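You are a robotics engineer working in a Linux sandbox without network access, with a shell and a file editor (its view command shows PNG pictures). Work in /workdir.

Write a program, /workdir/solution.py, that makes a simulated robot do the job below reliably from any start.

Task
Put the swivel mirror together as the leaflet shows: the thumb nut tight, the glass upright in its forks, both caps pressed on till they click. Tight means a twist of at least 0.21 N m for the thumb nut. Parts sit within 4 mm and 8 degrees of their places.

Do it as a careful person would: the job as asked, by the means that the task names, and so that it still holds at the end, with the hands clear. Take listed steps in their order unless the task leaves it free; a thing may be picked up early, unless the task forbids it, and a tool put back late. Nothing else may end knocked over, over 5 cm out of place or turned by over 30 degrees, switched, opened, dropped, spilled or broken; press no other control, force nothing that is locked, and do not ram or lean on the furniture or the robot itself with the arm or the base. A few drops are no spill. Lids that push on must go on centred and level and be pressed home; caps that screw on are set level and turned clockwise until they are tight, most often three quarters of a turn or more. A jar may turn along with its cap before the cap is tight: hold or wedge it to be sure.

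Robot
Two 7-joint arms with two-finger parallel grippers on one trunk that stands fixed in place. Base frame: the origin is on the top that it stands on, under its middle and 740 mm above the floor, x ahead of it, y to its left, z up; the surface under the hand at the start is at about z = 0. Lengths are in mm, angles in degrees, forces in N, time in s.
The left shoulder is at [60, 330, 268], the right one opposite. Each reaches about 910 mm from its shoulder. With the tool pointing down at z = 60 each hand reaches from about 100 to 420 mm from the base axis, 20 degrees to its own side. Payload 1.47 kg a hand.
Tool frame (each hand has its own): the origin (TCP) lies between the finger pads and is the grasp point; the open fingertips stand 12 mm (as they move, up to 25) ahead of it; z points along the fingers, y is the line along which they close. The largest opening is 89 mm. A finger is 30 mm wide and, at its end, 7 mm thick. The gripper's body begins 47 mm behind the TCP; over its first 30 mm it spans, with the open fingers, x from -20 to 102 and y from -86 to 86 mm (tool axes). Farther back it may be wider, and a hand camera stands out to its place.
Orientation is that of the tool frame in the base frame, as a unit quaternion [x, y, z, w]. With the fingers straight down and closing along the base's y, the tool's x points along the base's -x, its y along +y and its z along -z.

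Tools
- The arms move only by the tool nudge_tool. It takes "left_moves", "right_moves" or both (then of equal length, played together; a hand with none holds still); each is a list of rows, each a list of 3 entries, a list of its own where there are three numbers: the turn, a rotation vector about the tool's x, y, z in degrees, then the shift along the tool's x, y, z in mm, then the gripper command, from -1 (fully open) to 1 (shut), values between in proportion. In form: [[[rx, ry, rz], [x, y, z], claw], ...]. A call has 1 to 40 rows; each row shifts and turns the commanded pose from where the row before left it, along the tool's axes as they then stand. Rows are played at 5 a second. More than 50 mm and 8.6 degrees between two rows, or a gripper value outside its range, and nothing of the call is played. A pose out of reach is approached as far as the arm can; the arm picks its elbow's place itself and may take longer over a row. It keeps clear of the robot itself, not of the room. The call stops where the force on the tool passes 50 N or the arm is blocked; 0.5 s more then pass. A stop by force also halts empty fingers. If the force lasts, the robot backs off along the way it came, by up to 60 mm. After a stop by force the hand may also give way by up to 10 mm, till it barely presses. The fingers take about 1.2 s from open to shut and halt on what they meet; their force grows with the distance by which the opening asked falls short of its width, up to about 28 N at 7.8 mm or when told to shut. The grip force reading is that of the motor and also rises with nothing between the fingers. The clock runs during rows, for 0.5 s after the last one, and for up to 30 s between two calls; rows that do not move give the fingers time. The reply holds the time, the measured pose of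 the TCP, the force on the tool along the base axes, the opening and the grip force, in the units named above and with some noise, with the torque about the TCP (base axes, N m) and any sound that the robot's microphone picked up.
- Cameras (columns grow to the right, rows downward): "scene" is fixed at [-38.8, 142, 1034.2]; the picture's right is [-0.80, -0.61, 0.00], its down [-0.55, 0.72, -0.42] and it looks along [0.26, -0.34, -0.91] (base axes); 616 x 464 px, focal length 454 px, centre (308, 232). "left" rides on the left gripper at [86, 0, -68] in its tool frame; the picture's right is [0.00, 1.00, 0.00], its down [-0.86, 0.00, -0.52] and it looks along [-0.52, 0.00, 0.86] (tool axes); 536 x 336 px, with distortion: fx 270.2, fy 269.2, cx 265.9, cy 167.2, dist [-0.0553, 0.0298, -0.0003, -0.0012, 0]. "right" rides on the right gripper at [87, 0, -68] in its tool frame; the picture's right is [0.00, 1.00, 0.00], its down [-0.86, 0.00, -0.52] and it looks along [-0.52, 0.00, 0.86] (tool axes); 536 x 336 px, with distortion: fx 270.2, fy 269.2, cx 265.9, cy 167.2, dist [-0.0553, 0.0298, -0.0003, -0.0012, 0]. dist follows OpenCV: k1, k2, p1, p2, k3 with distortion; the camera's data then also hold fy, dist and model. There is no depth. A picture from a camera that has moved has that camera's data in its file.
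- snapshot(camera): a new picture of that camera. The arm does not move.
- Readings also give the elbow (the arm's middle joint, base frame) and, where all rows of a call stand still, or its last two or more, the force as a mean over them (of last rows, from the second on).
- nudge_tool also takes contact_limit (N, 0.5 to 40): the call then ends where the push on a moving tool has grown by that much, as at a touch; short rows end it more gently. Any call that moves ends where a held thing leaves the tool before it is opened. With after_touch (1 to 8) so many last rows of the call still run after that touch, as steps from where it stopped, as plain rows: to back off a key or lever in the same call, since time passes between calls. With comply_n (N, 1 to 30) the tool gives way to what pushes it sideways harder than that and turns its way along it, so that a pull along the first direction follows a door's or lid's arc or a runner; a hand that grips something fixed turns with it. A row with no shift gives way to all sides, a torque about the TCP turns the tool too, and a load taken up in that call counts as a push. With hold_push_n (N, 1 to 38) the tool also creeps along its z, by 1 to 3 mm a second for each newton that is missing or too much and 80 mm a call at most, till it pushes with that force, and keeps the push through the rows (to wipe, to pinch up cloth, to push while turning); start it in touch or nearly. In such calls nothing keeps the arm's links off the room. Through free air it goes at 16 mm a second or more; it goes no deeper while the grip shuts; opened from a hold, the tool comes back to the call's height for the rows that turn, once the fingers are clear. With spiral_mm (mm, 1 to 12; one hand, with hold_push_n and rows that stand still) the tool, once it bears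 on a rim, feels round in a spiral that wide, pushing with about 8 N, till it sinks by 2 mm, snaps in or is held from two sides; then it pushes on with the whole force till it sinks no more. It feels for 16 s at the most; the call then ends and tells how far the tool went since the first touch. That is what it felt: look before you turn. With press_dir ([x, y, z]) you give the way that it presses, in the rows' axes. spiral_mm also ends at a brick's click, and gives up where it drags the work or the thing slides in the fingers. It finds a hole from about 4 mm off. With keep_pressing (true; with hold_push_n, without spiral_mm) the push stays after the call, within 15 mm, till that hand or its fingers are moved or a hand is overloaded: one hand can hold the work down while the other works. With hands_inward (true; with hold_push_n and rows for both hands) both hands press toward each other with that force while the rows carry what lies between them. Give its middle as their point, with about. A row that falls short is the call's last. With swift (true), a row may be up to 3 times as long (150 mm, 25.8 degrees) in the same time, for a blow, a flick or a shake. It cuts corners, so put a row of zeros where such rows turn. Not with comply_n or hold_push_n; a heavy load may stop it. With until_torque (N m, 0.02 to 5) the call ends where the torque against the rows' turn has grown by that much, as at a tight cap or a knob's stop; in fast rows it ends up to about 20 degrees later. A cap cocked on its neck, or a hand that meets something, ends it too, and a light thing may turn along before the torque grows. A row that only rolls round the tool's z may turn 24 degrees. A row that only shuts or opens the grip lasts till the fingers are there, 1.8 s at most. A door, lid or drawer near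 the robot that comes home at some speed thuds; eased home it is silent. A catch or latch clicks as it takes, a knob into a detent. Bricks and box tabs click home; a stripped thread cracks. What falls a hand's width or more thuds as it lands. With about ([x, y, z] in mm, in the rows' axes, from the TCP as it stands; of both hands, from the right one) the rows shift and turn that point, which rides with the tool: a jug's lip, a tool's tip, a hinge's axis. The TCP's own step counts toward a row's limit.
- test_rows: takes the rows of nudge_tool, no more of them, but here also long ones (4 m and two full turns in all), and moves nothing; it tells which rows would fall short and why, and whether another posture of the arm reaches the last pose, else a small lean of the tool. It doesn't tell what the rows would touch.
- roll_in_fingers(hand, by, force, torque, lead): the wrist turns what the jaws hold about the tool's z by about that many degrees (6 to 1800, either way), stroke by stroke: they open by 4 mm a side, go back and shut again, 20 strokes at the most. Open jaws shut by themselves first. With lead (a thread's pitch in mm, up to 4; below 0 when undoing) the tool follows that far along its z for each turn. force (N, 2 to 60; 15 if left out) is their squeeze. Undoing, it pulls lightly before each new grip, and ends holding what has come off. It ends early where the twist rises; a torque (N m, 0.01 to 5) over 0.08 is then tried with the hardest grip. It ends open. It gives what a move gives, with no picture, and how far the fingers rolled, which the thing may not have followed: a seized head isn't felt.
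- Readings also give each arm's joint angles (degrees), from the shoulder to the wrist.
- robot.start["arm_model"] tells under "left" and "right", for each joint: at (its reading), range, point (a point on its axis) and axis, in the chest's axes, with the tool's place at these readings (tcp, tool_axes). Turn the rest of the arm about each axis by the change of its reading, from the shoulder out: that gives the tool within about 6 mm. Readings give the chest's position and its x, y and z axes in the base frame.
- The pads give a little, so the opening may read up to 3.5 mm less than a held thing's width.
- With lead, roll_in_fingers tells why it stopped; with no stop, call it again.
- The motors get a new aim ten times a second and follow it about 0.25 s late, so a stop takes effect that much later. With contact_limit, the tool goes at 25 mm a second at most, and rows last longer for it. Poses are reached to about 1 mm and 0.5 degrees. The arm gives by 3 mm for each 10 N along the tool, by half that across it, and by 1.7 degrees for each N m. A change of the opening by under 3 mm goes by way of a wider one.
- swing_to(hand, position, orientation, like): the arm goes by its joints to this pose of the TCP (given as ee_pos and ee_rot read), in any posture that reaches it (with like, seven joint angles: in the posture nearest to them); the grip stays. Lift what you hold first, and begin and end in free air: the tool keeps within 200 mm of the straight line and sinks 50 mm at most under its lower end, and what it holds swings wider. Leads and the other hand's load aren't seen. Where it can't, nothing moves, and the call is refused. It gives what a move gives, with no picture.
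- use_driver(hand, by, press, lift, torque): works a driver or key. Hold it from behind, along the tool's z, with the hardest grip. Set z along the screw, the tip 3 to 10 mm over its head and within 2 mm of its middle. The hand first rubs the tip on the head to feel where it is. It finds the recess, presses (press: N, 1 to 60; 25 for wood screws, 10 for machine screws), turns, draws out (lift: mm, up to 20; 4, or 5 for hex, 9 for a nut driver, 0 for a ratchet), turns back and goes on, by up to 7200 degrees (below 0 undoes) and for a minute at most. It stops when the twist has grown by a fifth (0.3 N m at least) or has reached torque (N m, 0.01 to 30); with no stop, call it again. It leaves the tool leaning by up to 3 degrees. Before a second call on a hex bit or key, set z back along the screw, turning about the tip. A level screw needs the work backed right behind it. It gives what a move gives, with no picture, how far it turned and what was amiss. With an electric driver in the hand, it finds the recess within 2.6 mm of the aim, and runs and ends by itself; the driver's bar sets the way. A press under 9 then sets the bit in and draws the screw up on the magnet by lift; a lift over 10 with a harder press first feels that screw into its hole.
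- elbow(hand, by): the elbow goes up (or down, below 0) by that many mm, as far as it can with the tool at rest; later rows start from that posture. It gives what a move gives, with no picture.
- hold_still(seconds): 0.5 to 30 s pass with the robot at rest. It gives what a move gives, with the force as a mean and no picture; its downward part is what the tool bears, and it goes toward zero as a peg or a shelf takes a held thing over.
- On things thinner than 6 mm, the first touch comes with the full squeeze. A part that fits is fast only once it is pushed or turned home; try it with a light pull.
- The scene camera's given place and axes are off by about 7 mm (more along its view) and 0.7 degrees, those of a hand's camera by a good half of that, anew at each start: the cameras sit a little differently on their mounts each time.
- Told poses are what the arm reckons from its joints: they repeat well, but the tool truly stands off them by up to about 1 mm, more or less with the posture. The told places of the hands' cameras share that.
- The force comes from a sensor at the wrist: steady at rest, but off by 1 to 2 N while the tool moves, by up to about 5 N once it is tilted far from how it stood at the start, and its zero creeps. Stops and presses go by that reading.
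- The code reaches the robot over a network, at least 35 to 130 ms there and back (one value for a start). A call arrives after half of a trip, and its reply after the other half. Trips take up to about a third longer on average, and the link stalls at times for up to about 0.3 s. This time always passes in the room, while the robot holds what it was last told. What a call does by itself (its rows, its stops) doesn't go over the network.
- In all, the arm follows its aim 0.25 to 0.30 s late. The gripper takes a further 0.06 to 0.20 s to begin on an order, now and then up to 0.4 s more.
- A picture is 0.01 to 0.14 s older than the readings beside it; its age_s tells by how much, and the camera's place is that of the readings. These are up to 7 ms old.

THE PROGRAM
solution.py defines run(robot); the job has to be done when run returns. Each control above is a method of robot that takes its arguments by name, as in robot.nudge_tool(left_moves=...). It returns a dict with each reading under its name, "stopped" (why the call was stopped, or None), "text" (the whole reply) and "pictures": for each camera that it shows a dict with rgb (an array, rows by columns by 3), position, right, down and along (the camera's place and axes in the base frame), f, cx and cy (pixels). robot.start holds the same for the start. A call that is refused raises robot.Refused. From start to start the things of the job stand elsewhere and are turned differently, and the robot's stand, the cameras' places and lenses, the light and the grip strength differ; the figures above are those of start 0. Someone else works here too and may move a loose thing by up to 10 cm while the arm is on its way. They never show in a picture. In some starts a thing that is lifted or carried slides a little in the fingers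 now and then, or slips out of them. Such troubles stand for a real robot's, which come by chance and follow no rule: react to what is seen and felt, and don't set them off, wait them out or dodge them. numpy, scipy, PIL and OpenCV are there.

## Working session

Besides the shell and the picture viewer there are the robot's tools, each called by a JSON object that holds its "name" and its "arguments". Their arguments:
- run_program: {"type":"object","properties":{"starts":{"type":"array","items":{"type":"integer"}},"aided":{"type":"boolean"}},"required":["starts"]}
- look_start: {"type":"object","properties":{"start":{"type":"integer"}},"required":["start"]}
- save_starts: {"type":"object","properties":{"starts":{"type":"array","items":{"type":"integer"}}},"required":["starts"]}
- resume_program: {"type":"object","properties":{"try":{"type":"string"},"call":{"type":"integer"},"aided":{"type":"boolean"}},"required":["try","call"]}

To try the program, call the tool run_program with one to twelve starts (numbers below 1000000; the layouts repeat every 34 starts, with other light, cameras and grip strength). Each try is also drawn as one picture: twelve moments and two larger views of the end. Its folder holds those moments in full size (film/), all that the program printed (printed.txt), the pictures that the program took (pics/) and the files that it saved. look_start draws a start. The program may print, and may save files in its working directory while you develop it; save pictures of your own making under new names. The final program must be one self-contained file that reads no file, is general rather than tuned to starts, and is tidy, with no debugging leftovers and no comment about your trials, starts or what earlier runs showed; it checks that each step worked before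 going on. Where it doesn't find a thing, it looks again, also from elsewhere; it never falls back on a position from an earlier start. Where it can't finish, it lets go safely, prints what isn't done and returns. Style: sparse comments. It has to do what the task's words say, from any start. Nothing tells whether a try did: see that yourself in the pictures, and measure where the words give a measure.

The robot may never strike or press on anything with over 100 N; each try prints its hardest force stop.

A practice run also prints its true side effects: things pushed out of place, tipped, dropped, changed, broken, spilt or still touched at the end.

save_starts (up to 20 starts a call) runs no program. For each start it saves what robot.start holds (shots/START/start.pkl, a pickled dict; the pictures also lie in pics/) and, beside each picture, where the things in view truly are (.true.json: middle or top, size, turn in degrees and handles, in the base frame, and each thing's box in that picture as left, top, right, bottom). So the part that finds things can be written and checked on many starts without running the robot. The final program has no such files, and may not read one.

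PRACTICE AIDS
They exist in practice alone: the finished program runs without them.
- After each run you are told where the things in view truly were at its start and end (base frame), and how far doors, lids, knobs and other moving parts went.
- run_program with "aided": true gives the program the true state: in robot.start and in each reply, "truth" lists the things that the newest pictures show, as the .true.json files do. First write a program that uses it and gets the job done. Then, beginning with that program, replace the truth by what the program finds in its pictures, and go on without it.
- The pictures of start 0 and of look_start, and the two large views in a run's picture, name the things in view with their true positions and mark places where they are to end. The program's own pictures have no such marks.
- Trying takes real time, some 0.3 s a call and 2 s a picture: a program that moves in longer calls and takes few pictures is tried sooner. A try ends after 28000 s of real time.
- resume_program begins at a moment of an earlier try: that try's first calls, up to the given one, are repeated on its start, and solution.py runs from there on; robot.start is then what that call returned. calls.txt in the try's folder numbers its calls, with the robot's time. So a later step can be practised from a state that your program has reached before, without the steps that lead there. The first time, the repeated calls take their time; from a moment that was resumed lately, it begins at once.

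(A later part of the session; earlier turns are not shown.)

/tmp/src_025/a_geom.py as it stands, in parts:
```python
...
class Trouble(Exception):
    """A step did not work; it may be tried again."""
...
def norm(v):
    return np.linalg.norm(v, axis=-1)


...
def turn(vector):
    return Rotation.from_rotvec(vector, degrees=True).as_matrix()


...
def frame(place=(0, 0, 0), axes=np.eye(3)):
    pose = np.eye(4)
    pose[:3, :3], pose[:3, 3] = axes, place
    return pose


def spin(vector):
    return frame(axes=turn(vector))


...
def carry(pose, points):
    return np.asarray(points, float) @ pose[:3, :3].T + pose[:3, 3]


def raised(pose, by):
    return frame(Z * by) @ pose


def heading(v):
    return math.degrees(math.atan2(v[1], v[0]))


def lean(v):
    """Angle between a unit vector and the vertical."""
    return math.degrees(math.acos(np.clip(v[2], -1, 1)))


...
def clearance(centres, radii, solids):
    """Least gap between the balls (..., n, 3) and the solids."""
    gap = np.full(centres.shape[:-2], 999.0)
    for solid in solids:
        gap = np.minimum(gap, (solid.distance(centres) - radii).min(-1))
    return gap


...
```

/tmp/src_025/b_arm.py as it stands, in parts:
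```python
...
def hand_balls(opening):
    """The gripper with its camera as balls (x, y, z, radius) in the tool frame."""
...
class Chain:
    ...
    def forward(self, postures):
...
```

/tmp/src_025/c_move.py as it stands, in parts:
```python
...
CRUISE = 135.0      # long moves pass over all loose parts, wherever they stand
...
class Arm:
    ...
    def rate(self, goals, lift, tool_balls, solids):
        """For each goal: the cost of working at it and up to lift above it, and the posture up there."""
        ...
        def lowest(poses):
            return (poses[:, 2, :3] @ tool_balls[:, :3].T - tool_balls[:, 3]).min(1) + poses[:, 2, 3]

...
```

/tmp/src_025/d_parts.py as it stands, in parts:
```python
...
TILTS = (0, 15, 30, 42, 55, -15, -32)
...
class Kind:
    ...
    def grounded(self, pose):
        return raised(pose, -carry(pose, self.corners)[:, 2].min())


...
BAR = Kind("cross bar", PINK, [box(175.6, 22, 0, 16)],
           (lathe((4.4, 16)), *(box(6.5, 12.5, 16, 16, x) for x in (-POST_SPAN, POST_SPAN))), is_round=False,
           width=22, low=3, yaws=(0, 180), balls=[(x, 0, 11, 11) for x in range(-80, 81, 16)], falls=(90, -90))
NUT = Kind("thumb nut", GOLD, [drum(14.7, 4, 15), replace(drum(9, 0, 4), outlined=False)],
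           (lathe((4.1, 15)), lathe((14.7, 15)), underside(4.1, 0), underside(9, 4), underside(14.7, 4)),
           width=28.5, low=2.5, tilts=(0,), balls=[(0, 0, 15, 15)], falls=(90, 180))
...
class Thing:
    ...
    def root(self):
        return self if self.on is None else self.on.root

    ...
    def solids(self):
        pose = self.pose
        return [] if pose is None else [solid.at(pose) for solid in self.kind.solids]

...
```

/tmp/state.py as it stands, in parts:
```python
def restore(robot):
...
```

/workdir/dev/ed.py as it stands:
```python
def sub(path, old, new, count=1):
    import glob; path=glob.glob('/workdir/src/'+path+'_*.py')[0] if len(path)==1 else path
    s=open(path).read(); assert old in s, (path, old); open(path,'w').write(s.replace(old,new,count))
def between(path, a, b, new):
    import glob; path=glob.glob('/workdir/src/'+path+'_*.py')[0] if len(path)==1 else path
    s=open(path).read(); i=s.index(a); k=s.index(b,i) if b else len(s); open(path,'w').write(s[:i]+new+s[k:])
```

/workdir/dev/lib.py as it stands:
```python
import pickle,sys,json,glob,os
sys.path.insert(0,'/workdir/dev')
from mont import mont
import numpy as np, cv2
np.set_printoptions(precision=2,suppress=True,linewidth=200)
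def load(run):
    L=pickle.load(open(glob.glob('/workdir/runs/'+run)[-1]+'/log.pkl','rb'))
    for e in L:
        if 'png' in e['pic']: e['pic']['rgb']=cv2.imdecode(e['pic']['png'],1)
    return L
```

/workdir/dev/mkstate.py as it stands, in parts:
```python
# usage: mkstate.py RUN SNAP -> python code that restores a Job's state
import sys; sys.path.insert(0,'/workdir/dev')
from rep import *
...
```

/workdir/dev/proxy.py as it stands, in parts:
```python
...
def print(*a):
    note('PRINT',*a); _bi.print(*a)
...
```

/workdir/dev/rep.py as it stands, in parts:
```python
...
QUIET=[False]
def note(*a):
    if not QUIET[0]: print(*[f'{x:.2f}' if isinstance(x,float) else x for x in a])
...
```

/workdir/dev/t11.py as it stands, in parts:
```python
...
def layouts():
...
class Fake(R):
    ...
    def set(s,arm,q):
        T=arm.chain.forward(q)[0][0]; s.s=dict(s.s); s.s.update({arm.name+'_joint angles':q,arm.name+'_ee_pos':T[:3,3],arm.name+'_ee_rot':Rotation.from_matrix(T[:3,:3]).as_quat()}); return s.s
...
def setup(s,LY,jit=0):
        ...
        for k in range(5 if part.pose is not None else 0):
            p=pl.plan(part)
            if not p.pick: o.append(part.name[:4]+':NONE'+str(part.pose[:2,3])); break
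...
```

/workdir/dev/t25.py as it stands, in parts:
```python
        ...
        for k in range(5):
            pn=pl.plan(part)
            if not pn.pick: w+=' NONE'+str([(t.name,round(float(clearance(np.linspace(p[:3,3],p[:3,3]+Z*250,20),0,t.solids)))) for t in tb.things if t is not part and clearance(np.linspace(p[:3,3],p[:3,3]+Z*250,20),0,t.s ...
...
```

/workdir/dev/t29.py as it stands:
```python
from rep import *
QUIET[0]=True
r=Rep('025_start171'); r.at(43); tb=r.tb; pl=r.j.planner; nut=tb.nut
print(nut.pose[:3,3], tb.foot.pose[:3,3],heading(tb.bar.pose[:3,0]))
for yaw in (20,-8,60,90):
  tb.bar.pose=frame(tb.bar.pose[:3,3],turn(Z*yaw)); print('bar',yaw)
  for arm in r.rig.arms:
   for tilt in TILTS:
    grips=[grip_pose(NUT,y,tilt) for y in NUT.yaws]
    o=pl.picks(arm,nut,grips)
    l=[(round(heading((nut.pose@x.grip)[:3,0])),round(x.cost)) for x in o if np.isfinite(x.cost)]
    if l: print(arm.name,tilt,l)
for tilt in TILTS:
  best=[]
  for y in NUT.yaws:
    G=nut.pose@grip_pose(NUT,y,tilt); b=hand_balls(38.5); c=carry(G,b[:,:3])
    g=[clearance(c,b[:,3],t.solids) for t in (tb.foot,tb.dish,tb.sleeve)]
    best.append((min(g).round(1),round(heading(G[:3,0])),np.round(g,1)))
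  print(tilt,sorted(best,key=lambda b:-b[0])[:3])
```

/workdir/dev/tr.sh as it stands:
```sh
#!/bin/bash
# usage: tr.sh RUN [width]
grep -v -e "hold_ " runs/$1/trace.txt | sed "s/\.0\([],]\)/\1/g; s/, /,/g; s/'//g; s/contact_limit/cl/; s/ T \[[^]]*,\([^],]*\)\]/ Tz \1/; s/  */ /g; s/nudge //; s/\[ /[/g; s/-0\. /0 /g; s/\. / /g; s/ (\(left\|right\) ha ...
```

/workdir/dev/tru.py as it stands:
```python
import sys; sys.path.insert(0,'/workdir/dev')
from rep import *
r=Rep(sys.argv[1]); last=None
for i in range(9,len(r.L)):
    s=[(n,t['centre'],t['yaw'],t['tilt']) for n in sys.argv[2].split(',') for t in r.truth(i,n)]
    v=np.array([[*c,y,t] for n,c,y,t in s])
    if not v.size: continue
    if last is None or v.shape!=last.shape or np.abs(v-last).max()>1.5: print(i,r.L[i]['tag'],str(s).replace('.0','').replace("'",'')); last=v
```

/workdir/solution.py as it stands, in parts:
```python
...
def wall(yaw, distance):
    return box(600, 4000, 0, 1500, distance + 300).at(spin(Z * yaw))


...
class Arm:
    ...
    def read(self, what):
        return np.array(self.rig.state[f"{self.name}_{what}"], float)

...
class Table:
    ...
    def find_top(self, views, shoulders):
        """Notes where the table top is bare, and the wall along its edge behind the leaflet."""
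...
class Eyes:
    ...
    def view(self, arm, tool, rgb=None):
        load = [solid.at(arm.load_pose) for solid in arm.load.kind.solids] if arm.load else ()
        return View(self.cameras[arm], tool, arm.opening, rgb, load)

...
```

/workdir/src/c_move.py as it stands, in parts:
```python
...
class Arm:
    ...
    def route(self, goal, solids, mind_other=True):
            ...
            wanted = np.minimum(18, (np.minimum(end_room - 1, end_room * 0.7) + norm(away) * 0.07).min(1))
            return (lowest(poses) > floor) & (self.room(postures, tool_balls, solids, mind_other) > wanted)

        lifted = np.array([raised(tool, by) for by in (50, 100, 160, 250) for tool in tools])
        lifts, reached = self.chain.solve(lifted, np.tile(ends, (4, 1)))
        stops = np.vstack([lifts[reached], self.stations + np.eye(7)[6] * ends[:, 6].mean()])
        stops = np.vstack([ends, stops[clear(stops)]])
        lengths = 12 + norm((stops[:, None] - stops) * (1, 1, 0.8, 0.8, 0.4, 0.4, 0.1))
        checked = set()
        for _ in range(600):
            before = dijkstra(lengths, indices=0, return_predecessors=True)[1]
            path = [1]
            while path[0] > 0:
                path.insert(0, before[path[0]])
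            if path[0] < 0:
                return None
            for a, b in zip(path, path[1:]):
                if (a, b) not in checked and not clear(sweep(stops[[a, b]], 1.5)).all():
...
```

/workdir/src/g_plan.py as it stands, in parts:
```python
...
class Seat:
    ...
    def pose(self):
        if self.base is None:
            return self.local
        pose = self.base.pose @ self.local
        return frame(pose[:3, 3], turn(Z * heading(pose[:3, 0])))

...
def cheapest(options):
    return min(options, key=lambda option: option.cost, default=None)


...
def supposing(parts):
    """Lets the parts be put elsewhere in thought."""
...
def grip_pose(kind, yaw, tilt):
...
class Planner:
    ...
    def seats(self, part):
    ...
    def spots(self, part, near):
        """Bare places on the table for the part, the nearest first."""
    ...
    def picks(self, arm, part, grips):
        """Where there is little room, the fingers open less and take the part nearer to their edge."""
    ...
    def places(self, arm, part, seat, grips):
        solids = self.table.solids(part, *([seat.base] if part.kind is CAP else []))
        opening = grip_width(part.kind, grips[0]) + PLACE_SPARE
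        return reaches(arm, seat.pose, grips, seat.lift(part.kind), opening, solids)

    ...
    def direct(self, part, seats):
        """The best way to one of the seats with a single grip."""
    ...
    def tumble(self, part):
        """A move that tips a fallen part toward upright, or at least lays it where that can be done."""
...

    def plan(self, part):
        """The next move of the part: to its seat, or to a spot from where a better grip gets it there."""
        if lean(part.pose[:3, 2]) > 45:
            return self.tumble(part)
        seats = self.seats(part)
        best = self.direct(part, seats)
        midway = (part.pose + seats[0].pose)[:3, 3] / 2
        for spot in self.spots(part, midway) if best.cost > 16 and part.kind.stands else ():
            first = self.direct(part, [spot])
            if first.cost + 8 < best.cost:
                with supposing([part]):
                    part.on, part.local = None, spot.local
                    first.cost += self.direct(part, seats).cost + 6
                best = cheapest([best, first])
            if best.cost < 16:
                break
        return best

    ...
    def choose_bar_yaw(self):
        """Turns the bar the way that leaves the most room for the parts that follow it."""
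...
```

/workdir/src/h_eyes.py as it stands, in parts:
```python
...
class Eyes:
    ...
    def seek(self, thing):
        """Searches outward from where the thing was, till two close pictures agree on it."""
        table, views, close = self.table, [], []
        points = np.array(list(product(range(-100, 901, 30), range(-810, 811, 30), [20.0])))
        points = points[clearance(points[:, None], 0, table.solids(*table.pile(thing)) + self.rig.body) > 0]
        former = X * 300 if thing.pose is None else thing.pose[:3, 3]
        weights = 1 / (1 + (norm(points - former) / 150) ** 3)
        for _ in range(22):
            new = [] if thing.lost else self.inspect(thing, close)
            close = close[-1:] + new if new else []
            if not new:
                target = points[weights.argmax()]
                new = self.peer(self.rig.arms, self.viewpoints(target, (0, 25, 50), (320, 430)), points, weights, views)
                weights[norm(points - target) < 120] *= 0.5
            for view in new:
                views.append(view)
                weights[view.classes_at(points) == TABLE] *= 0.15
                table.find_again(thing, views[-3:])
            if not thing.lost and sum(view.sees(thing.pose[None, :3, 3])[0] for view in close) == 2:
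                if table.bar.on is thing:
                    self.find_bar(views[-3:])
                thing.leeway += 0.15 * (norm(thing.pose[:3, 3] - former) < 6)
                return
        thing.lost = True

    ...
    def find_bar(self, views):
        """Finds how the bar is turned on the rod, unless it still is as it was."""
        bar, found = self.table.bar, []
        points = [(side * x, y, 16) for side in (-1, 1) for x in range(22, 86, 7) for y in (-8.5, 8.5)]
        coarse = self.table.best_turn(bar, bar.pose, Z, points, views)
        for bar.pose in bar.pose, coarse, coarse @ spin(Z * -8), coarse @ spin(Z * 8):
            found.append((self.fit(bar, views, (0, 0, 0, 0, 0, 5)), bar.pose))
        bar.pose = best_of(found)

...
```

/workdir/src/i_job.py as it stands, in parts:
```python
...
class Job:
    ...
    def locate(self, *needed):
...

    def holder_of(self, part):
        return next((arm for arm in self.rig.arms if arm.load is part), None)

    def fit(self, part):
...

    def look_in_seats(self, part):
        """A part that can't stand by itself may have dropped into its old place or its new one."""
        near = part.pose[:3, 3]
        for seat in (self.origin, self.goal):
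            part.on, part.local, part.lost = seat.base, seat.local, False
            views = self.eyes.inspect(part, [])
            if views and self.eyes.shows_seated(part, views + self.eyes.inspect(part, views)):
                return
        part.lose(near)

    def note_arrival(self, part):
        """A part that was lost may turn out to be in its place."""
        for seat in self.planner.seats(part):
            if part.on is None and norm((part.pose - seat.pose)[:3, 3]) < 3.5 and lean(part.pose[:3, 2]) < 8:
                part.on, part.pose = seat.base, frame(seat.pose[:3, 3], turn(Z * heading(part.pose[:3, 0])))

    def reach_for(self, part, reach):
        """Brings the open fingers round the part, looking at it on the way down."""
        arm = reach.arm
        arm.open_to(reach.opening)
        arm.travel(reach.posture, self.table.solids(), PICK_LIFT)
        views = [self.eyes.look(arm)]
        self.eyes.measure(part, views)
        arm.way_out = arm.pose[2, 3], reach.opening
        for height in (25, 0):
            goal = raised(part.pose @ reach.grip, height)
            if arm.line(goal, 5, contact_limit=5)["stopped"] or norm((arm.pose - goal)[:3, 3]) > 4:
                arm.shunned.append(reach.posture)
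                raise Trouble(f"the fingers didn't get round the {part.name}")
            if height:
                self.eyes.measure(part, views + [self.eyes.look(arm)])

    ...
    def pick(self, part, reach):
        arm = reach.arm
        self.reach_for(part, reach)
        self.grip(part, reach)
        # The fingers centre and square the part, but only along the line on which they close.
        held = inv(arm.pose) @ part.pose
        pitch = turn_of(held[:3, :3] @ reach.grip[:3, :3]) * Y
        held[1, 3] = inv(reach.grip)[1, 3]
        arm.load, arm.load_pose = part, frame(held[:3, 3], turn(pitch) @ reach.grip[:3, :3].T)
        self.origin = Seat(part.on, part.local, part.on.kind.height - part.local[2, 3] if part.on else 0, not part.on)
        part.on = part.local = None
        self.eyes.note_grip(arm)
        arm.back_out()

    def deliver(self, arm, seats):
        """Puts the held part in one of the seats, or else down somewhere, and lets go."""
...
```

```bash
cd /workdir && cat > dev/t31.py <<'E'
from t11 import *
import rep
rep.QUIET[0]=True
LY=layouts()
f,j=setup(1,LY); tb=j.table; pl=j.planner
for part in tb.parts[:3]:
    seat=pl.seats(part)[0]; part.on,part.local=seat.base,seat.local
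for part in tb.nut, tb.caps[0]:
  k=part.kind
  for r in (28,31,34):
    part.local=frame(tb.foot.pose[:3,3]+turn(Z*90)@(r,0,22),turn(Z*90))
    for tilt in TILTS:
      best=[]
      for spare,aside in ((10,0),(6.7,0),(6.7,2.5),(6.7,-2.5),(6.7,-5)):
       for y in k.yaws:
        G=part.pose@grip_pose(k,y,tilt)@frame(X*aside*np.sign(tilt)); b=hand_balls(k.width+spare); c=carry(G,b[:,:3])
        g=[clearance(c,b[:,3],t.solids) for t in (tb.foot,tb.dish,tb.sleeve,tb.bar)]
        best.append((min(g).round(1),y,spare,aside,np.round(g,1)))
      print(k.name,r,tilt,*[(float(a),b,c,d,e) for a,b,c,d,e in sorted(best,key=lambda b:-b[0])[:2]])
E
OMP_NUM_THREADS=1 python3 dev/t31.py; OMP_NUM_THREADS=1 python3 dev/t29.py
```

```text
thumb nut 28 0 (-3.8, 0, 10, 0, array([ 1.4, -0.4,  7.8, -3.8])) (-3.8, 180, 10, 0, array([ 6.6, -0.4,  7.8, -3.8]))
thumb nut 28 15 (3.8, 180, 6.7, 2.5, array([7.8, 3.8, 8.4, 6.4])) (3.1, 180, 6.7, 0, array([7.2, 3.1, 9.5, 8.8]))
thumb nut 28 30 (4.9, 180, 6.7, 2.5, array([ 8.9,  4.9,  7.4, 18.4])) (3.8, 180, 10, 0, array([ 7.8,  3.8,  9.7, 20.8]))
thumb nut 28 42 (5.5, 180, 6.7, 2.5, array([ 9.5,  5.5,  8.3, 27.4])) (4.0, 180, 10, 0, array([ 8. ,  4. , 10.6, 29.9]))
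thumb nut 28 55 (5.3, 180, 6.7, 2.5, array([ 9.7,  5.3, 10. , 34.2])) (3.4, 180, 10, 0, array([ 7.8,  3.4, 12.2, 36.6]))
thumb nut 28 -15 (3.8, 0, 6.7, 2.5, array([7.8, 3.8, 8.4, 6.4])) (3.1, 0, 6.7, 0, array([7.2, 3.1, 9.5, 8.8]))
thumb nut 28 -32 (5.0, 0, 6.7, 2.5, array([ 9. ,  5. ,  7.5, 20.5])) (3.9, 0, 10, 0, array([ 7.9,  3.9,  9.9, 22.9]))
thumb nut 31 0 (-2.2, 0, 6.7, 0, array([-0.1, -2.2,  9.8, -1.2])) (-2.2, 180, 6.7, 0, array([ 6.4, -2.2,  9.8, -1.2]))
thumb nut 31 15 (2.6, 180, 6.7, 2.5, array([7.8, 2.6, 9.8, 9.4])) (0.8, 180, 10, 0, array([ 7.4,  0.8, 12.5, 11.9]))
thumb nut 31 30 (4.9, 180, 6.7, 2.5, array([ 8.9,  4.9,  8.5, 21.4])) (3.1, 180, 6.7, 0, array([ 7.7,  3.1,  9.5, 23.7]))
thumb nut 31 42 (4.1, 180, 6.7, 2.5, array([ 9.5,  4.1,  9.7, 29.6])) (2.5, 180, 6.7, 0, array([ 7.8,  2.5, 10.7, 32. ]))
thumb nut 31 55 (3.2, 180, 6.7, 2.5, array([ 9.7,  3.2, 11.6, 35.7])) (2.0, 180, 6.7, 0, array([ 7.7,  2. , 12.5, 38.2]))
thumb nut 31 -15 (2.6, 0, 6.7, 2.5, array([7.8, 2.6, 9.8, 9.4])) (0.8, 0, 10, 0, array([ 7.4,  0.8, 12.5, 11.9]))
thumb nut 31 -32 (4.8, 0, 6.7, 2.5, array([ 9. ,  4.8,  8.7, 23.2])) (3.0, 0, 6.7, 0, array([ 7.7,  3. ,  9.7, 25.6]))
thumb nut 34 0 (-5.0, 0, 6.7, 0, array([-1.2, -5. , 11.9,  1.5])) (-5.0, 180, 6.7, 0, array([ 6.4, -5. , 11.9,  1.5]))
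thumb nut 34 15 (1.2, 180, 6.7, 2.5, array([ 7.8,  1.2, 11.4, 12.4])) (-0.2, 180, 6.7, 0, array([ 7.2, -0.2, 12.9, 14.8]))
thumb nut 34 30 (2.4, 180, 6.7, 2.5, array([ 8.9,  2.4, 10. , 24.2])) (1.5, 165, 6.7, 2.5, array([ 8.9,  1.5,  2.2, 12.9]))
thumb nut 34 42 (1.5, 180, 6.7, 2.5, array([ 9.5,  1.5, 11.3, 31.8])) (0.9, 165, 6.7, 2.5, array([ 9.5,  0.9,  4. , 25.2]))
thumb nut 34 55 (0.6, 180, 6.7, 2.5, array([ 9.7,  0.6, 13.6, 37.4])) (0.3, 0, 6.7, -2.5, array([5.7, 0.3, 3.6, 2. ]))
thumb nut 34 -15 (1.2, 0, 6.7, 2.5, array([ 7.8,  1.2, 11.4, 12.4])) (-0.2, 0, 6.7, 0, array([ 7.2, -0.2, 12.9, 14.8]))
thumb nut 34 -32 (2.3, 0, 6.7, 2.5, array([ 9. ,  2.3, 10.1, 25.9])) (1.4, 15, 6.7, 2.5, array([ 9. ,  1.4,  2.5, 15. ]))
cap 28 0 (-3.3, 0, 10, 0, array([ 2.1,  0.9,  8.4, -3.3])) (-3.3, 180, 10, 0, array([ 6.8,  0.9,  8.4, -3.3]))
cap 28 15 (3.9, 180, 6.7, 2.5, array([8.3, 3.9, 5.9, 6.4])) (3.7, 180, 6.7, 0, array([7.7, 3.7, 7.1, 8.8]))
cap 28 30 (4.8, 180, 6.7, 2.5, array([ 9.4,  5.4,  4.8, 18.4])) (4.3, 180, 10, 0, array([ 8.3,  4.3,  7.2, 20.7]))
cap 28 42 (5.8, 180, 6.7, 2.5, array([10. ,  6. ,  5.8, 27.1])) (4.5, 180, 10, 0, array([ 8.5,  4.5,  8.2, 29.6]))
cap 28 55 (5.8, 180, 6.7, 2.5, array([10.2,  5.8,  7.7, 33.7])) (3.9, 180, 10, 0, array([ 8.3,  3.9,  9.9, 36.2]))
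cap 28 -15 (3.9, 0, 6.7, 2.5, array([8.3, 3.9, 5.9, 6.4])) (3.7, 0, 6.7, 0, array([7.7, 3.7, 7.1, 8.8]))
cap 28 -32 (4.9, 0, 6.7, 2.5, array([ 9.5,  5.5,  4.9, 20.2])) (4.4, 0, 10, 0, array([ 8.4,  4.4,  7.3, 22.8]))
cap 31 0 (-1.1, 0, 6.7, 0, array([ 0.7, -1.1, 10.3, -0.8])) (-1.1, 180, 6.7, 0, array([ 6.9, -1.1, 10.3, -0.8]))
cap 31 15 (3.9, 180, 6.7, 2.5, array([8.3, 3.9, 7.4, 9.4])) (1.7, 180, 6.7, 0, array([ 7.7,  1.7,  8.9, 11.8]))
cap 31 30 (5.4, 180, 6.7, 2.5, array([ 9.4,  5.4,  6.1, 21.3])) (4.2, 180, 6.7, 0, array([ 8.2,  4.2,  7.2, 23.6]))
cap 31 42 (5.4, 180, 6.7, 2.5, array([10. ,  5.4,  7.3, 29.2])) (3.8, 180, 6.7, 0, array([ 8.3,  3.8,  8.4, 31.7]))
cap 31 55 (4.6, 180, 6.7, 2.5, array([10.2,  4.6,  9.5, 35.3])) (3.3, 180, 6.7, 0, array([ 8.2,  3.3, 10.5, 37.8]))
cap 31 -15 (3.9, 0, 6.7, 2.5, array([8.3, 3.9, 7.4, 9.4])) (1.7, 0, 6.7, 0, array([ 7.7,  1.7,  8.9, 11.8]))
cap 31 -32 (5.5, 0, 6.7, 2.5, array([ 9.5,  5.5,  6.2, 22.9])) (4.2, 0, 6.7, 0, array([ 8.2,  4.2,  7.4, 25.4]))
cap 34 0 (-3.9, 0, 6.7, 0, array([-0.4, -3.9, 12.4,  1.9])) (-3.9, 180, 6.7, 0, array([ 6.9, -3.9, 12.4,  1.9]))
cap 34 15 (1.7, 180, 6.7, 2.5, array([ 8.3,  1.7,  9.2, 12.4])) (1.0, 180, 6.7, 0, array([ 7.7,  1. , 10.9, 14.8]))
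cap 34 30 (3.7, 180, 6.7, 2.5, array([ 9.4,  3.7,  7.7, 24. ])) (1.8, 180, 6.7, 0, array([ 8.2,  1.8,  9. , 26.5]))
cap 34 42 (2.7, 180, 6.7, 2.5, array([10. ,  2.7,  9.1, 31.5])) (1.4, 165, 6.7, 2.5, array([ 9.3,  1.4,  2.3, 25.8]))
cap 34 55 (1.9, 180, 6.7, 2.5, array([10.2,  1.9, 11.6, 37. ])) (1.6, 0, 6.7, -2.5, array([6.2, 1.6, 3.9, 1.7]))
cap 34 -15 (1.7, 0, 6.7, 2.5, array([ 8.3,  1.7,  9.2, 12.4])) (1.0, 0, 6.7, 0, array([ 7.7,  1. , 10.9, 14.8]))
cap 34 -32 (3.5, 0, 6.7, 2.5, array([ 9.5,  3.5,  7.9, 25.7])) (1.6, 0, 6.7, 0, array([ 8.2,  1.6,  9.2, 28.2]))
[ 500.21 -116.09   21.35] [ 470.49 -102.93   -0.25] 19.80891718448517
bar 20
bar -8
bar 60
bar 90
0 [(np.float64(-3.3), -1, array([ 2.2, -3.3,  6. ])), (np.float64(-3.3), 179, array([ 4.7, -3.3,  6. ])), (np.float64(-3.6), -46, array([ 1.8, -3.6,  6.5]))]
15 [(np.float64(-1.6), 149, array([ 7. , -1.6, 10.3])), (np.float64(-2.0), 164, array([ 7. , -2. ,  9.5])), (np.float64(-4.5), -166, array([ 2. , -4.5, -2.8]))]
30 [(np.float64(-0.0), 149, array([ 7.4, -0. ,  8.5])), (np.float64(-0.0), 164, array([ 7.4, -0. ,  7.6])), (np.float64(-1.6), 134, array([ 7.4, -1.6,  0.9]))]
42 [(np.float64(-1.0), 149, array([ 7.6, -1. ,  9.8])), (np.float64(-1.0), 164, array([ 7.6, -1. ,  9. ])), (np.float64(-1.1), 134, array([ 7.6, -1.1,  2.5]))]
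55 [(np.float64(1.8), -31, array([7.4, 1.8, 2.5])), (np.float64(1.8), -16, array([7.4, 1.8, 2.3])), (np.float64(-2.1), 149, array([ 7.4, -2.1, 11.9]))]
-15 [(np.float64(-1.6), -31, array([ 7. , -1.6, 10.3])), (np.float64(-2.0), -16, array([ 7. , -2. ,  9.5])), (np.float64(-4.5), 14, array([ 2. , -4.5, -2.8]))]
-32 [(np.float64(-0.1), -31, array([ 7.5, -0.1,  8.7])), (np.float64(-0.1), -16, array([ 7.5, -0.1,  7.8])), (np.float64(-1.5), -46, array([ 7.5, -1.5,  1.1]))]
```

```bash
cd /workdir && cat > dev/t31.py <<'E'
from t11 import *
import rep
rep.QUIET[0]=True
LY=layouts()
f,j=setup(1,LY); tb=j.table; pl=j.planner
for part in tb.parts[:3]:
    seat=pl.seats(part)[0]; part.on,part.local=seat.base,seat.local
part=tb.nut; k=NUT
print(tb.foot.pose[:3,3])
for a in (90,270):
  part.local=frame(tb.foot.pose[:3,3]+turn(Z*a)@(31,0,22),turn(Z*a))
  for tilt,y in (15,180),(30,180),(-15,0),(-32,0):
    G=part.pose@grip_pose(k,y,tilt)@frame(X*2.5*np.sign(tilt)); b=hand_balls(k.width+6.7)
    for h in 0,30,60:
        c=carry(raised(G,h),b[:,:3]); print(a,tilt,h,[(t.name,round(float(clearance(c,b[:,3],t.solids)),1)) for t in tb.things if t is not part and clearance(c,b[:,3],t.solids)<15])
    print([arm.rate([G],60,b,tb.solids(part))[0] for arm in j.rig.arms], [cheapest(pl.picks(arm,part,[grip_pose(k,y,tilt) for y in k.yaws])).cost for arm in j.rig.arms])
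  print(pl.plan(part), [(s.pose[:2,3],pl.direct(part,[s]).cost) for s in pl.spots(part,part.pose[:3,3])[:3]])
E
OMP_NUM_THREADS=1 python3 dev/t31.py
```

```text
[ 470. -102.    0.]
90 15 0 [('foot', 7.8), ('dish', 2.6), ('sleeve', 9.8), ('cross bar', 9.4)]
90 15 30 [('sleeve', 9.7), ('cross bar', 5.9)]
90 15 60 [('sleeve', 9.7), ('cross bar', -2.2)]
[array([inf]), array([inf])] [np.float64(inf), np.float64(inf)]
90 30 0 [('foot', 8.9), ('dish', 4.9), ('sleeve', 8.5)]
90 30 30 [('sleeve', 8.5), ('cross bar', 6.5)]
90 30 60 [('sleeve', 10.0), ('cross bar', -4.9)]
[array([inf]), array([inf])] [np.float64(inf), np.float64(inf)]
90 -15 0 [('foot', 7.8), ('dish', 2.6), ('sleeve', 9.8), ('cross bar', 9.4)]
90 -15 30 [('sleeve', 9.7), ('cross bar', 5.9)]
90 -15 60 [('sleeve', 9.7), ('cross bar', -2.2)]
[array([inf]), array([inf])] [np.float64(inf), np.float64(inf)]
90 -32 0 [('foot', 9.0), ('dish', 4.8), ('sleeve', 8.7)]
90 -32 30 [('sleeve', 8.7), ('cross bar', 7.1)]
90 -32 60 [('sleeve', 10.5), ('cross bar', -4.5)]
[array([inf]), array([inf])] [np.float64(inf), np.float64(inf)]
Plan(cost=np.float64(45.269677350325765), pick=Reach(arm=<rep.Arm object at 0x7f7a4d3f0b90>, cost=np.float64(29.62344981275446), grip=array([[-0.57,  0.  , -0.82,  9.15],
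       [ 0.  ,  1.  ,  0.  , -0.  ],
       [ 0.82,  0.  , -0.57, 28.25],
       [ 0.  ,  0.  ,  0.  ,  1.  ]]), posture=array([ 59.5 ,  45.79, -14.11,  80.75, -25.23,  97.08, 142.46]), opening=38.5), seat=Seat(base=None, local=array([[   1.,    0.,    0.,  590.],
       [   0.,    1.,    0., -330.],
       [   0.,    0.,    1.,    0.],
       [   0.,    0.,    0.,    1.]]), depth=0, loose=False)) [(array([430.,  70.]), np.float64(35.780845907602234)), (array([330.,  10.]), np.float64(36.346744135966915)), (array([ 350., -230.]), np.float64(36.44704845523242))]
270 15 0 [('foot', 7.8), ('dish', 2.6), ('sleeve', 9.8), ('cross bar', 9.4)]
270 15 30 [('sleeve', 9.7), ('cross bar', 5.9)]
270 15 60 [('sleeve', 9.7), ('cross bar', -2.2)]
[array([inf]), array([inf])] [np.float64(inf), np.float64(inf)]
270 30 0 [('foot', 8.9), ('dish', 4.9), ('sleeve', 8.5)]
270 30 30 [('sleeve', 8.5), ('cross bar', 6.5)]
270 30 60 [('sleeve', 10.0), ('cross bar', -4.9)]
[array([inf]), array([inf])] [np.float64(inf), np.float64(inf)]
270 -15 0 [('foot', 7.8), ('dish', 2.6), ('sleeve', 9.8), ('cross bar', 9.4)]
270 -15 30 [('sleeve', 9.7), ('cross bar', 5.9)]
270 -15 60 [('sleeve', 9.7), ('cross bar', -2.2)]
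[array([inf]), array([inf])] [np.float64(inf), np.float64(inf)]
270 -32 0 [('foot', 9.0), ('dish', 4.8), ('sleeve', 8.7)]
270 -32 30 [('sleeve', 8.7), ('cross bar', 7.1)]
270 -32 60 [('sleeve', 10.5), ('cross bar', -4.5)]
[array([inf]), array([inf])] [np.float64(inf), np.float64(inf)]
Plan(cost=np.float64(45.640012668385765), pick=Reach(arm=<rep.Arm object at 0x7f7a4d3f0b90>, cost=np.float64(29.99378513081446), grip=array([[-0.57,  0.  , -0.82,  9.15],
       [ 0.  ,  1.  ,  0.  , -0.  ],
       [ 0.82,  0.  , -0.57, 28.25],
       [ 0.  ,  0.  ,  0.  ,  1.  ]]), posture=array([  -3.05,   11.62,    6.34,  135.37,   70.5 ,   58.64, -140.44]), opening=38.5), seat=Seat(base=None, local=array([[   1.,    0.,    0.,  590.],
       [   0.,    1.,    0., -330.],
       [   0.,    0.,    1.,    0.],
       [   0.,    0.,    0.,    1.]]), depth=0, loose=False)) [(array([ 410., -270.]), np.float64(36.68395401996338)), (array([ 510., -270.]), np.float64(36.45214739901417)), (array([ 310., -210.]), np.float64(36.96501881436814))]
```

```bash
cd /workdir && python3 - <<'E'
import sys; sys.path.insert(0,'/workdir/dev')
from ed import *
between('i','    def holder_of(self, part):','    def look_in_seats','''    def fit(self, last):
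        """Brings the parts up to the last one to their places."""
        table = self.table
        if last.lost and not last.kind.stands:
            self.look_in_seats(last)
        for _ in range(10):
            arm = next((arm for arm in self.rig.arms if arm.load), None)
            if arm is None:
                due = table.parts[:table.parts.index(last) + 1]
                self.locate(table.foot, *(part.root for part in due))
                part = next((part for part in due if not self.has_arrived(part)), None)
                if part is None:
                    return
                arm = self.take(*self.planner.next_move(part))
            # A part that doesn't go in is put down and gripped anew.
            self.deliver(arm, [self.goal] if self.misses < 3 else [])
        raise Trouble(f"the {last.name} hasn't got to its place")

    def take(self, part, plan):
        if plan.pick is None:
            part.root.lost = True
            raise Trouble(f"the {part.name} can't be brought to its place")
        note('PLAN', part.name, plan.pick.arm.name, plan.cost, 'tilt', math.degrees(math.asin((part.pose @ plan.pick.grip)[2, 0])), 'seat', plan.seat.pose[:3, 3], 'lean', lean(part.pose[:3, 2]), lean(plan.seat.pose[:3, 2]))  #D
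        self.goal, self.misses = plan.seat, 0
        self.pick(part, plan.pick)
        return plan.pick.arm

''')
between('i','    def note_arrival(self, part):','    def reach_for','''    def has_arrived(self, part):
        """A part that was lost may turn out to be in its place."""
        for seat in self.planner.seats(part) if part.on is None else ():
            if norm((part.pose - seat.pose)[:3, 3]) < 3.5 and lean(part.pose[:3, 2]) < 8:
                part.on, part.pose = seat.base, frame(seat.pose[:3, 3], turn(Z * heading(part.pose[:3, 0])))
        return part.root is self.table.foot

''')
sub('i','''        part.on = part.local = None
''','''        part.on, part.local, part.level = None, None, 0.0
''')
sub('g','''    def plan(self, part):
        """The next move of the part: to its seat, or to a spot from where a better grip gets it there."""
        if lean(part.pose[:3, 2]) > 45:
            return self.tumble(part)
        seats = self.seats(part)
''','''    def next_move(self, part):
        """Which part to move, and how, to get on with this one."""
        table = self.table
        foot, nut = table.foot.pose[:3, 3], table.nut
        in_dish = part in (table.bar, nut) and nut.pose is not None and norm(nut.pose[:3, 3] - foot - Z * 30) < 50
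        if in_dish:
            # The fingers can't get at the nut with the bar over it.
            part = table.bar if table.bar.on else nut
        if lean(part.pose[:3, 2]) > 45:
            return part, self.tumble(part)
        if in_dish:
            return part, self.direct(part, self.spots(part, foot))
        if part.kind is BAR:
            self.choose_bar_yaw()
        return part, self.plan(part)

    def plan(self, part):
        """A move to the part's seat, or to a spot from where a better grip gets it there."""
        seats = self.seats(part)
''')
E
grep -n "part.on, part.pose\|seats\[0\]" src/*.py
```

```text
src/g_plan.py:175:        tilts = kind.tilts if seats[0].base else TILTS
src/g_plan.py:232:        midway = (part.pose + seats[0].pose)[:3, 3] / 2
src/g_plan.py:260:                    seat = plan.seat or seats[0]
src/i_job.py:100:                part.on, part.pose = seat.base, frame(seat.pose[:3, 3], turn(Z * heading(part.pose[:3, 0])))
```

```bash
cd /workdir && python3 - <<'E'
import sys; sys.path.insert(0,'/workdir/dev')
from ed import *
between('i','    def fit(self, last):','            # A part that doesn','''    def fit(self, last):
        """Brings the parts up to the last one to their places."""
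        due = self.table.parts[:self.table.parts.index(last) + 1]
        if last.lost and not last.kind.stands:
            self.look_in_seats(last)
        for _ in range(10):
            self.locate(self.table.foot, *(part.root for part in due))
            arm = next((arm for arm in self.rig.arms if arm.load), None)
            if arm is None:
                part = next((part for part in due if not self.has_arrived(part)), None)
                if part is None:
                    return
                arm = self.take(*self.planner.next_move(part))
''')
sub('g','kind.tilts if seats[0].base else TILTS','kind.tilts if any(seat.base for seat in seats) else TILTS')
sub('h','''                if table.bar.on is thing:
''','''                if table.bar.on and not table.foot.lost and norm((thing.pose - table.foot.pose)[:3, 3]) < 160:
''')
sub('h','''found.append((self.fit(bar, views, (0, 0, 0, 0, 0, 5)), bar.pose))''','''found.append((self.fit(bar, views, (0, 0, 0, 0, 0, 5)) - 0.05 * bool(found), bar.pose))''')
sub('c','''        checked = set()
''','''        if self.load:
            lengths += 0.3 * np.maximum(lowest(self.chain.forward(stops)[0]) - CRUISE - 40, 0)
        checked = set()
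''')
E
sed -i 's/p=pl.plan(part)/p=pl.next_move(part)[1]/; /if part is tb.bar and part.pose is not None: pl.choose_bar_yaw()/d' dev/t11.py
sed -i 's/pn=pl.plan(part)/pn=pl.next_move(part)[1]/' dev/t25.py
cat > dev/t30.py <<'E'
# nut in the dish groove
from t11 import *
import rep
rep.QUIET[0]=True
LY=layouts()
for s in eval(sys.argv[1]):
    f,j=setup(s,LY); tb=j.table; pl=j.planner; rg=np.random.default_rng(s); o=[]
    if any(p.pose is None for p in tb.parts[:4]): continue
    for part in tb.parts[:3]:
        if part is tb.bar: pl.choose_bar_yaw()
        seat=pl.seats(part)[0]; part.on,part.local=seat.base,seat.local
    for a in range(0,360,60):
      with supposing(tb.parts):
        ang=rg.choice([0,0,180]); w='%d/%d:'%(a,ang)
        tb.nut.local=frame(tb.foot.pose[:3,3]+turn(Z*(pl.bar_yaw+a))@(rg.uniform(28,33),0,22),turn(Z*rg.uniform(0,360)))@NUT.grounded(spin(X*ang))
        for k in range(2):
            part,pn=pl.next_move(tb.nut)
            w+=' '+part.name[:3]+(' NONE' if not pn.pick else ' %s%.0f/%.0f/%.0f'%(pn.pick.arm.name[0],np.degrees(np.arcsin((part.pose@pn.pick.grip)[2,0])),pn.cost,pn.pick.opening-part.kind.width))
            if not pn.pick: break
            part.on,part.local=None,pn.seat.local
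        o.append(w)
    print(s,' | '.join(o),flush=True)
E
(OMP_NUM_THREADS=1 timeout 500 python3 dev/t30.py "[1,5,9]" & OMP_NUM_THREADS=1 timeout 500 python3 dev/t30.py "[12,20,28]"; wait); cat dev/mkstate.py; cat dev/build.sh; ls dev
```

```text
12 0/0: cro r0/4/20 thu l30/16/7 | 60/0: cro r0/4/20 thu l42/15/10 | 120/0: cro r0/4/20 thu l30/17/7 | 180/0: cro r0/4/20 thu l55/26/20 | 240/180: cro r0/4/20 thu r55/30/10 | 300/0: cro r0/4/20 thu r15/14/7
1 0/0: cro r0/4/20 thu l30/14/7 | 60/0: cro r0/4/20 thu r30/15/7 | 120/180: cro r0/4/20 thu r55/28/10 | 180/0: cro r0/4/20 thu l-32/15/7 | 240/180: cro r0/4/20 thu r-33/29/7 | 300/180: cro r0/4/20 thu l55/25/20
20 0/180: cro r0/4/20 thu r55/25/20 | 60/0: cro r0/4/20 thu r15/16/7 | 120/0: cro r0/4/20 thu r55/17/20 | 180/0: cro r0/4/20 thu r42/15/7 | 240/0: cro r0/4/20 thu r15/16/7 | 300/0: cro r0/4/20 thu r15/12/7
5 0/180: cro r0/4/20 thu l-33/41/7 | 60/180: cro r0/4/20 thu r55/26/20 | 120/0: cro r0/4/20 thu r15/15/7 | 180/0: cro r0/4/20 thu r15/11/7 | 240/0: cro r0/4/20 thu r15/11/7 | 300/0: cro r0/4/20 thu l30/16/7
9 0/0: cro l0/5/20 thu r55/17/20 | 60/180: cro l0/5/20 thu r55/30/10 | 120/180: cro l0/5/20 thu l55/29/10 | 180/180: cro l0/5/20 thu r42/30/10 | 240/180: cro l0/5/20 thu r55/26/7 | 300/0: cro l0/5/20 thu l42/18/7
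# usage: mkstate.py RUN SNAP -> python code that restores a Job's state
import sys; sys.path.insert(0,'/workdir/dev')
from rep import *
r=Rep(sys.argv[1]); r.at(int(sys.argv[2])); tb=r.tb
L=lambda a: None if a is None else a.tolist()
print('\n\ndef restore(robot):\n    robot.start=dict(robot.start,pictures={h:robot._r.snapshot(camera=h)["pictures"][h] for h in HANDS})\n    j=Job(robot); tb=j.table')
print('    for t,(on,local,lost) in zip(tb.things,%r):'%[(None if t.on is None else tb.things.index(t.on),L(t.local),t.lost) for t in tb.things])
print('        t.on=None if on is None else tb.things[on]; t.local=None if local is None else np.array(local); t.lost=lost')
print('    for a,(m,c) in zip(j.rig.arms,%r): j.eyes.cameras[a].mount=np.array(m); j.eyes.cameras[a].table=np.array(c)'%[(L(c.mount),L(c.table)) for c in r.eyes.cameras.values()])
print('    for a,m in zip(j.rig.arms,%r): j.eyes.cameras[a].told=np.array(m); a.claw=1-2*a.opening/89'%[L(c.told) for c in r.eyes.cameras.values()])
print('    return j')
#!/bin/bash
cd /workdir
if [ "$1" = final ]; then cat src/[a-i]_*.py | grep -v '#D$' > solution.py; else cat src/[a-i]_*.py dev/proxy.py > solution.py; fi
python3 -m py_compile solution.py && wc -l solution.py
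aid1.py
aid2.py
aid3.py
aid4.py
ba.py
base0.py
build.sh
col.py
drop.py
ed.py
fing.py
gl.py
glass.py
ins.py
lay.py
lib.py
logm.py
mkstate.py
mont.py
mounts.pkl
names.py
off.py
ov.py
proxy.py
rep.py
show.py
solution_016.py
src_016
starts.py
starts.txt
t1.py
t10.py
t11.py
t12.py
t13.py
t14.py
t15.py
t16.py
t17.py
t18.py
t19.py
t2.py
t20.py
t21.py
t22.py
t23.py
t24.py
t25.py
t26.py
t27.py
t28.py
t29.py
t3.py
t30.py
t31.py
t4.py
t5.py
t6.py
t7.py
t8.py
t9.py
tr.sh
tru.py
tumble.py
```

```bash
cd /workdir && cat dev/proxy.py; cat dev/glass.py | head -30; dev/tr.sh 025_start171 150 | grep -n -e snap -e PRINT -e found | sed -n 40,70p; head -5 runs/025_start171/calls.txt
```

```text
# ---- development logging
import pickle as _pk, time as _tm, traceback as _tb, builtins as _bi, sys as _sys
_LOG=[]; _OUT=open('trace.txt','w'); _T0=_tm.time()
def note(*a):
    _OUT.write(' '.join(np.array2string(x,precision=2,suppress_small=True,max_line_width=200) if isinstance(x,np.ndarray) else f'{x:.2f}' if isinstance(x,float) else str(x) for x in a)+'\n'); _OUT.flush()
def print(*a):
    note('PRINT',*a); _bi.print(*a)
class _Proxy:
    def __init__(s,r): s._r=r; s.start=r.start; s.Refused=r.Refused; s._n=0; s._last=r.start; s._h='left'
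    def __getattr__(s,name):
        def f(**kw):
            s._n+=1
            st=[x.name for x in _tb.extract_stack() if x.name not in('f','call','play','run','<module>','settle','main') and x.name[0]!='_'][-4:]
            try: o=getattr(s._r,name)(**kw)
            except s._r.Refused as e:
                note(f'#{s._n}',name,'REFUSED',e,kw if name=='swing_to' else ''); raise
            if name=='snapshot':
                c=kw['camera']; p=dict(o['pictures'][c]); p['png']=cv2.imencode('.png',p.pop('rgb'))[1]
                _LOG.append(dict(tag=f'#{s._n} '+'/'.join(st[-3:-1]),cam=c,pic=p,read={k:v for k,v in s._last.items() if k not in('pictures','text','truth')},truth=o.get('truth')))
                note(f'#{s._n}','SNAP',len(_LOG),c,'/'.join(st))
            elif name=='test_rows': note(f'#{s._n}','test',o['text'])
            else:
                s._last=o; h=s._h=kw.get('hand') or ('left' if 'left_moves' in kw else 'right' if 'right_moves' in kw else s._h)
                ex=[l for l in o['text'].split('\n') if not l.startswith(('left_','right_','chest','time')) and 'joints allow' not in l]
                op={k:v for k,v in kw.items() if k not in('hand','left_moves','right_moves','position','orientation','like','seconds')}
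                if name=='swing_to': op='dq %.0f q %s'%(np.abs(np.array(kw['like'])-o[h+'_joint angles']).max(),np.round(o[h+'_joint angles']).astype(int).tolist())
                elif 'press_dir' in op: op['press_dir']='..'
                if 'about' in op: op['about']='..'
                note(f'#{s._n}','%.0f/%.0f'%(o['time'],_tm.time()-_T0),name[:5],h[0],'/'.join(st[-3:]),op or '',o[h+'_ee_pos'],'F',o[h+'_force'],'T',o[h+'_wrist_torque'],'op',o[h+'_opening'],o[h+'_finger_force'],('STOP '+o['stopped'].replace('stopped in ','').replace('the force on the tool changed by as much as was asked','touch').split('; the commanded')[0]) if o['stopped'] else '',*[l for l in ex if not o['stopped'] or o['stopped'] not in l])
            return o
        return f
_run=run
def run(robot):
    try: _run(_Proxy(robot))
    except Exception: note(_tb.format_exc()); _bi.print('CRASH',_tb.format_exc()[-600:])
    finally:
        _pk.dump(_LOG,open('log.pkl','wb')); _pk.dump(dict(robot.start),open('start.pkl','wb')); note('real',_tm.time()-_T0); _OUT.close()
def keep(eyes,arm,axes):
    tb=eyes.table; c=eyes.cameras[arm]
    _LOG[-1]['st']=dict(tool=frame(arm.pose[:3,3],axes),mount=c.mount,told=c.told,tcol=c.table,load=arm.load and tb.things.index(arm.load),load_pose=arm.load_pose,things=[(t.on and tb.things.index(t.on),t.local,t.lost) for t in tb.things])


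def run(robot):
    j=restore(robot); arm=j.rig.arms[1]; glass=j.table.glass
    upright=j.planner.seats(glass)[0]
    grip=min([grip_pose(GLASS,y,0) for y in (0,180)],key=lambda g:norm(turn_of((inv(arm.pose)@upright.pose@g)[:3,:3])))
    def watch(tag,waits=(0,3,10)):
        o=[]
        for w in waits:
            if w: j.rig.settle(w)
            try: o.append(j.eyes.glass_tilt(arm))
            except Trouble: o.append(99)
        print(tag,np.round(o,1)); return o[-1]
    tilt=watch('start',(0,))
    def pinch():
        arm.way_out=arm.pose[2,3],70
        arm.line(upright.pose@grip,5,contact_limit=4)
        for opening in (46,38,30,22,0): arm.open_to(opening)
    def tip(angles):
        pins,p=raised(upright.pose,60),upright.pose@grip
        for a in angles: arm.line(pins@spin(X*a)@inv(pins)@p)
    def do(mode,angles):
        pinch(); tip(angles)
        if mode=='cage':
            arm.open_to(17.5); j.rig.settle(1.0)
        arm.back_out()
        return j.eyes.glass_tilt(arm)
    rg=np.random.default_rng(1); res={}
    for k in range(32):
        if abs(tilt)<6: tilt=do('direct',np.array([.5,1])*rg.choice([-15,-12,-9,9,12,15]))
383:found again thumb nut [499.84 -117.21 30.21] 0.59/0
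386:found again thumb nut [500.3 -117.03 30.71] 0.65/0 0.62/0 0.60/2 0.59/2
387:PRINT the thumb nut cant be brought to its place
398:found again thumb nut [499.01 -122.08 35.04] 0.68/90 0.68/90 0.68/90 0.64/90 0.64/90 0.64/90
403:found again thumb nut [500.37 -116.11 31.28] 0.84/0 0.84/0 0.81/0 0.80/1 0.69/180 0.62/180
408:found again thumb nut [500.42 -116.42 31.7 ] 0.67/0 0.66/0 0.63/1 0.61/0
409:PRINT the thumb nut cant be brought to its place
411:PRINT Not done: fit the thumb nut; tighten the thumb nut; fit the post; fit the post; fit the glass; set the glass upright; fit the cap; fit the cap; 
1 1.0 s nudge_tool
2 1.9 s nudge_tool
3 4.0 s swing_to
4 5.9 s swing_to
5 7.0 s hold_still
```

```bash
cd /workdir && dev/tr.sh 025_start171 130 | grep -e SNAP -e PRINT -e "found ag" | sed -n 30,62p;  OMP_NUM_THREADS=1 python3 dev/tru.py 025_start171 "thumb nut,cross bar" | tail -8
```

```text
#124 SNAP 26 right fit/pick/reach_for/look
#127 SNAP 27 right fit/pick/reach_for/look
#131 SNAP 28 right fit/pick/note_grip/look
#136 SNAP 29 right fit/deliver/measure_seat/look
#147 SNAP 30 right fit/deliver/confirm/look
#152 SNAP 31 right fit/pick/reach_for/look
#155 SNAP 32 right fit/pick/reach_for/look
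#159 SNAP 33 right fit/pick/note_grip/look
#165 SNAP 34 right fit/deliver/measure_seat/look
#175 SNAP 35 right fit/pick/reach_for/look
#178 SNAP 36 right fit/pick/reach_for/look
#182 SNAP 37 right fit/pick/note_grip/look
PRINT the thumb nut slipped out of the right hand
#190 SNAP 38 right locate/seek/peer/look
#193 SNAP 39 right locate/seek/peer/look
#196 SNAP 40 right locate/seek/peer/look
#199 SNAP 41 right locate/seek/peer/look
found again thumb nut [500.61 -116.45 30.93] 0.69/0 0.66/0 0.66/3 0.65/4 0.59/90
#203 SNAP 42 left seek/inspect/peer/look
found again thumb nut [500.21 -116.09 30.85] 0.71/0 0.71/0 0.67/1
#207 SNAP 43 right seek/inspect/peer/look
found again thumb nut [500.53 -116.38 32.15] 0.75/0 0.71/1
PRINT the thumb nut cant be brought to its place
#210 SNAP 44 right locate/seek/peer/look
#213 SNAP 45 right locate/seek/peer/look
#217 SNAP 46 left locate/seek/peer/look
#221 SNAP 47 right locate/seek/peer/look
#224 SNAP 48 right locate/seek/peer/look
found again thumb nut [499.42 -122.43 18.82] 0.61/97 0.61/97 0.61/97
#228 SNAP 49 left seek/inspect/peer/look
found again thumb nut [500.38 -116.31 31.26] 0.72/0 0.72/0 0.70/0 0.68/0 0.66/180 0.64/180
#232 SNAP 50 right seek/inspect/peer/look
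found again thumb nut [500.56 -116.57 31.96] 0.80/0 0.80/0 0.76/1 0.76/2
9 #33 pick/reach_for [(thumb nut, [103, 43, 8], -14, 0), (cross bar, [293, 34, 8], 67, 0)]
23 #110 seek/peer [(thumb nut, [103, 43, 8], -14, 0), (cross bar, [288, 36, 8], 75, 0)]
29 #136 deliver/measure_seat [(thumb nut, [103, 43, 8], -14, 0), (cross bar, [469, -102, 160], 20, 0)]
30 #147 deliver/confirm [(thumb nut, [103, 43, 8], -14, 0), (cross bar, [470, -102, 104], 20, 0)]
33 #159 pick/note_grip [(thumb nut, [103, 43, 8], -22, 0), (cross bar, [470, -102, 104], 20, 0)]
34 #165 deliver/measure_seat [(thumb nut, [409, 70, 40], -157, 0), (cross bar, [470, -102, 104], 20, 0)]
35 #175 pick/reach_for [(thumb nut, [409, 71, 8], -157, 0), (cross bar, [470, -102, 104], 20, 0)]
38 #190 seek/peer [(thumb nut, [500, -117, 30], -8, 0), (cross bar, [469, -102, 104], -8, 0)]
```

```bash
cd /workdir && python3 - <<'E'
s=open('dev/mkstate.py').read()
s=s.replace("print('    return j')","""keep_state=r.rig.state; tb.find_top([r.view(i) for i in range(1,9)],np.array([a.chain.shoulder for a in r.rig.arms]))
print('    tb.spots=np.array(%r,float)'%[p for p in tb.spots.astype(int).tolist() if p[0]%20==0 and p[1]%20==0])
print('    tb.wall=[wall(*w) for w in %r]'%[(heading(w.pose[:3,0]),float(w.pose[:3,3]@w.pose[:3,0]-300)) for w in tb.wall])
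print('    return j')""")
open('dev/mkstate.py','w').write(s)
E
(cat src/[a-i]_*.py; OMP_NUM_THREADS=1 python3 dev/mkstate.py 025_start171 43; cat <<'E'


def run(robot):
    j=restore(robot); j.table.nut.lost=True; j.steps=j.steps[4:6]; j.run()
E
cat dev/proxy.py) > solution.py; python3 -m py_compile solution.py; sed -n 205,208p runs/025_start171/calls.txt
```

```text
205 427.3 s swing_to
206 428.4 s hold_still
207 428.5 s snapshot
208 443.8 s swing_to
```

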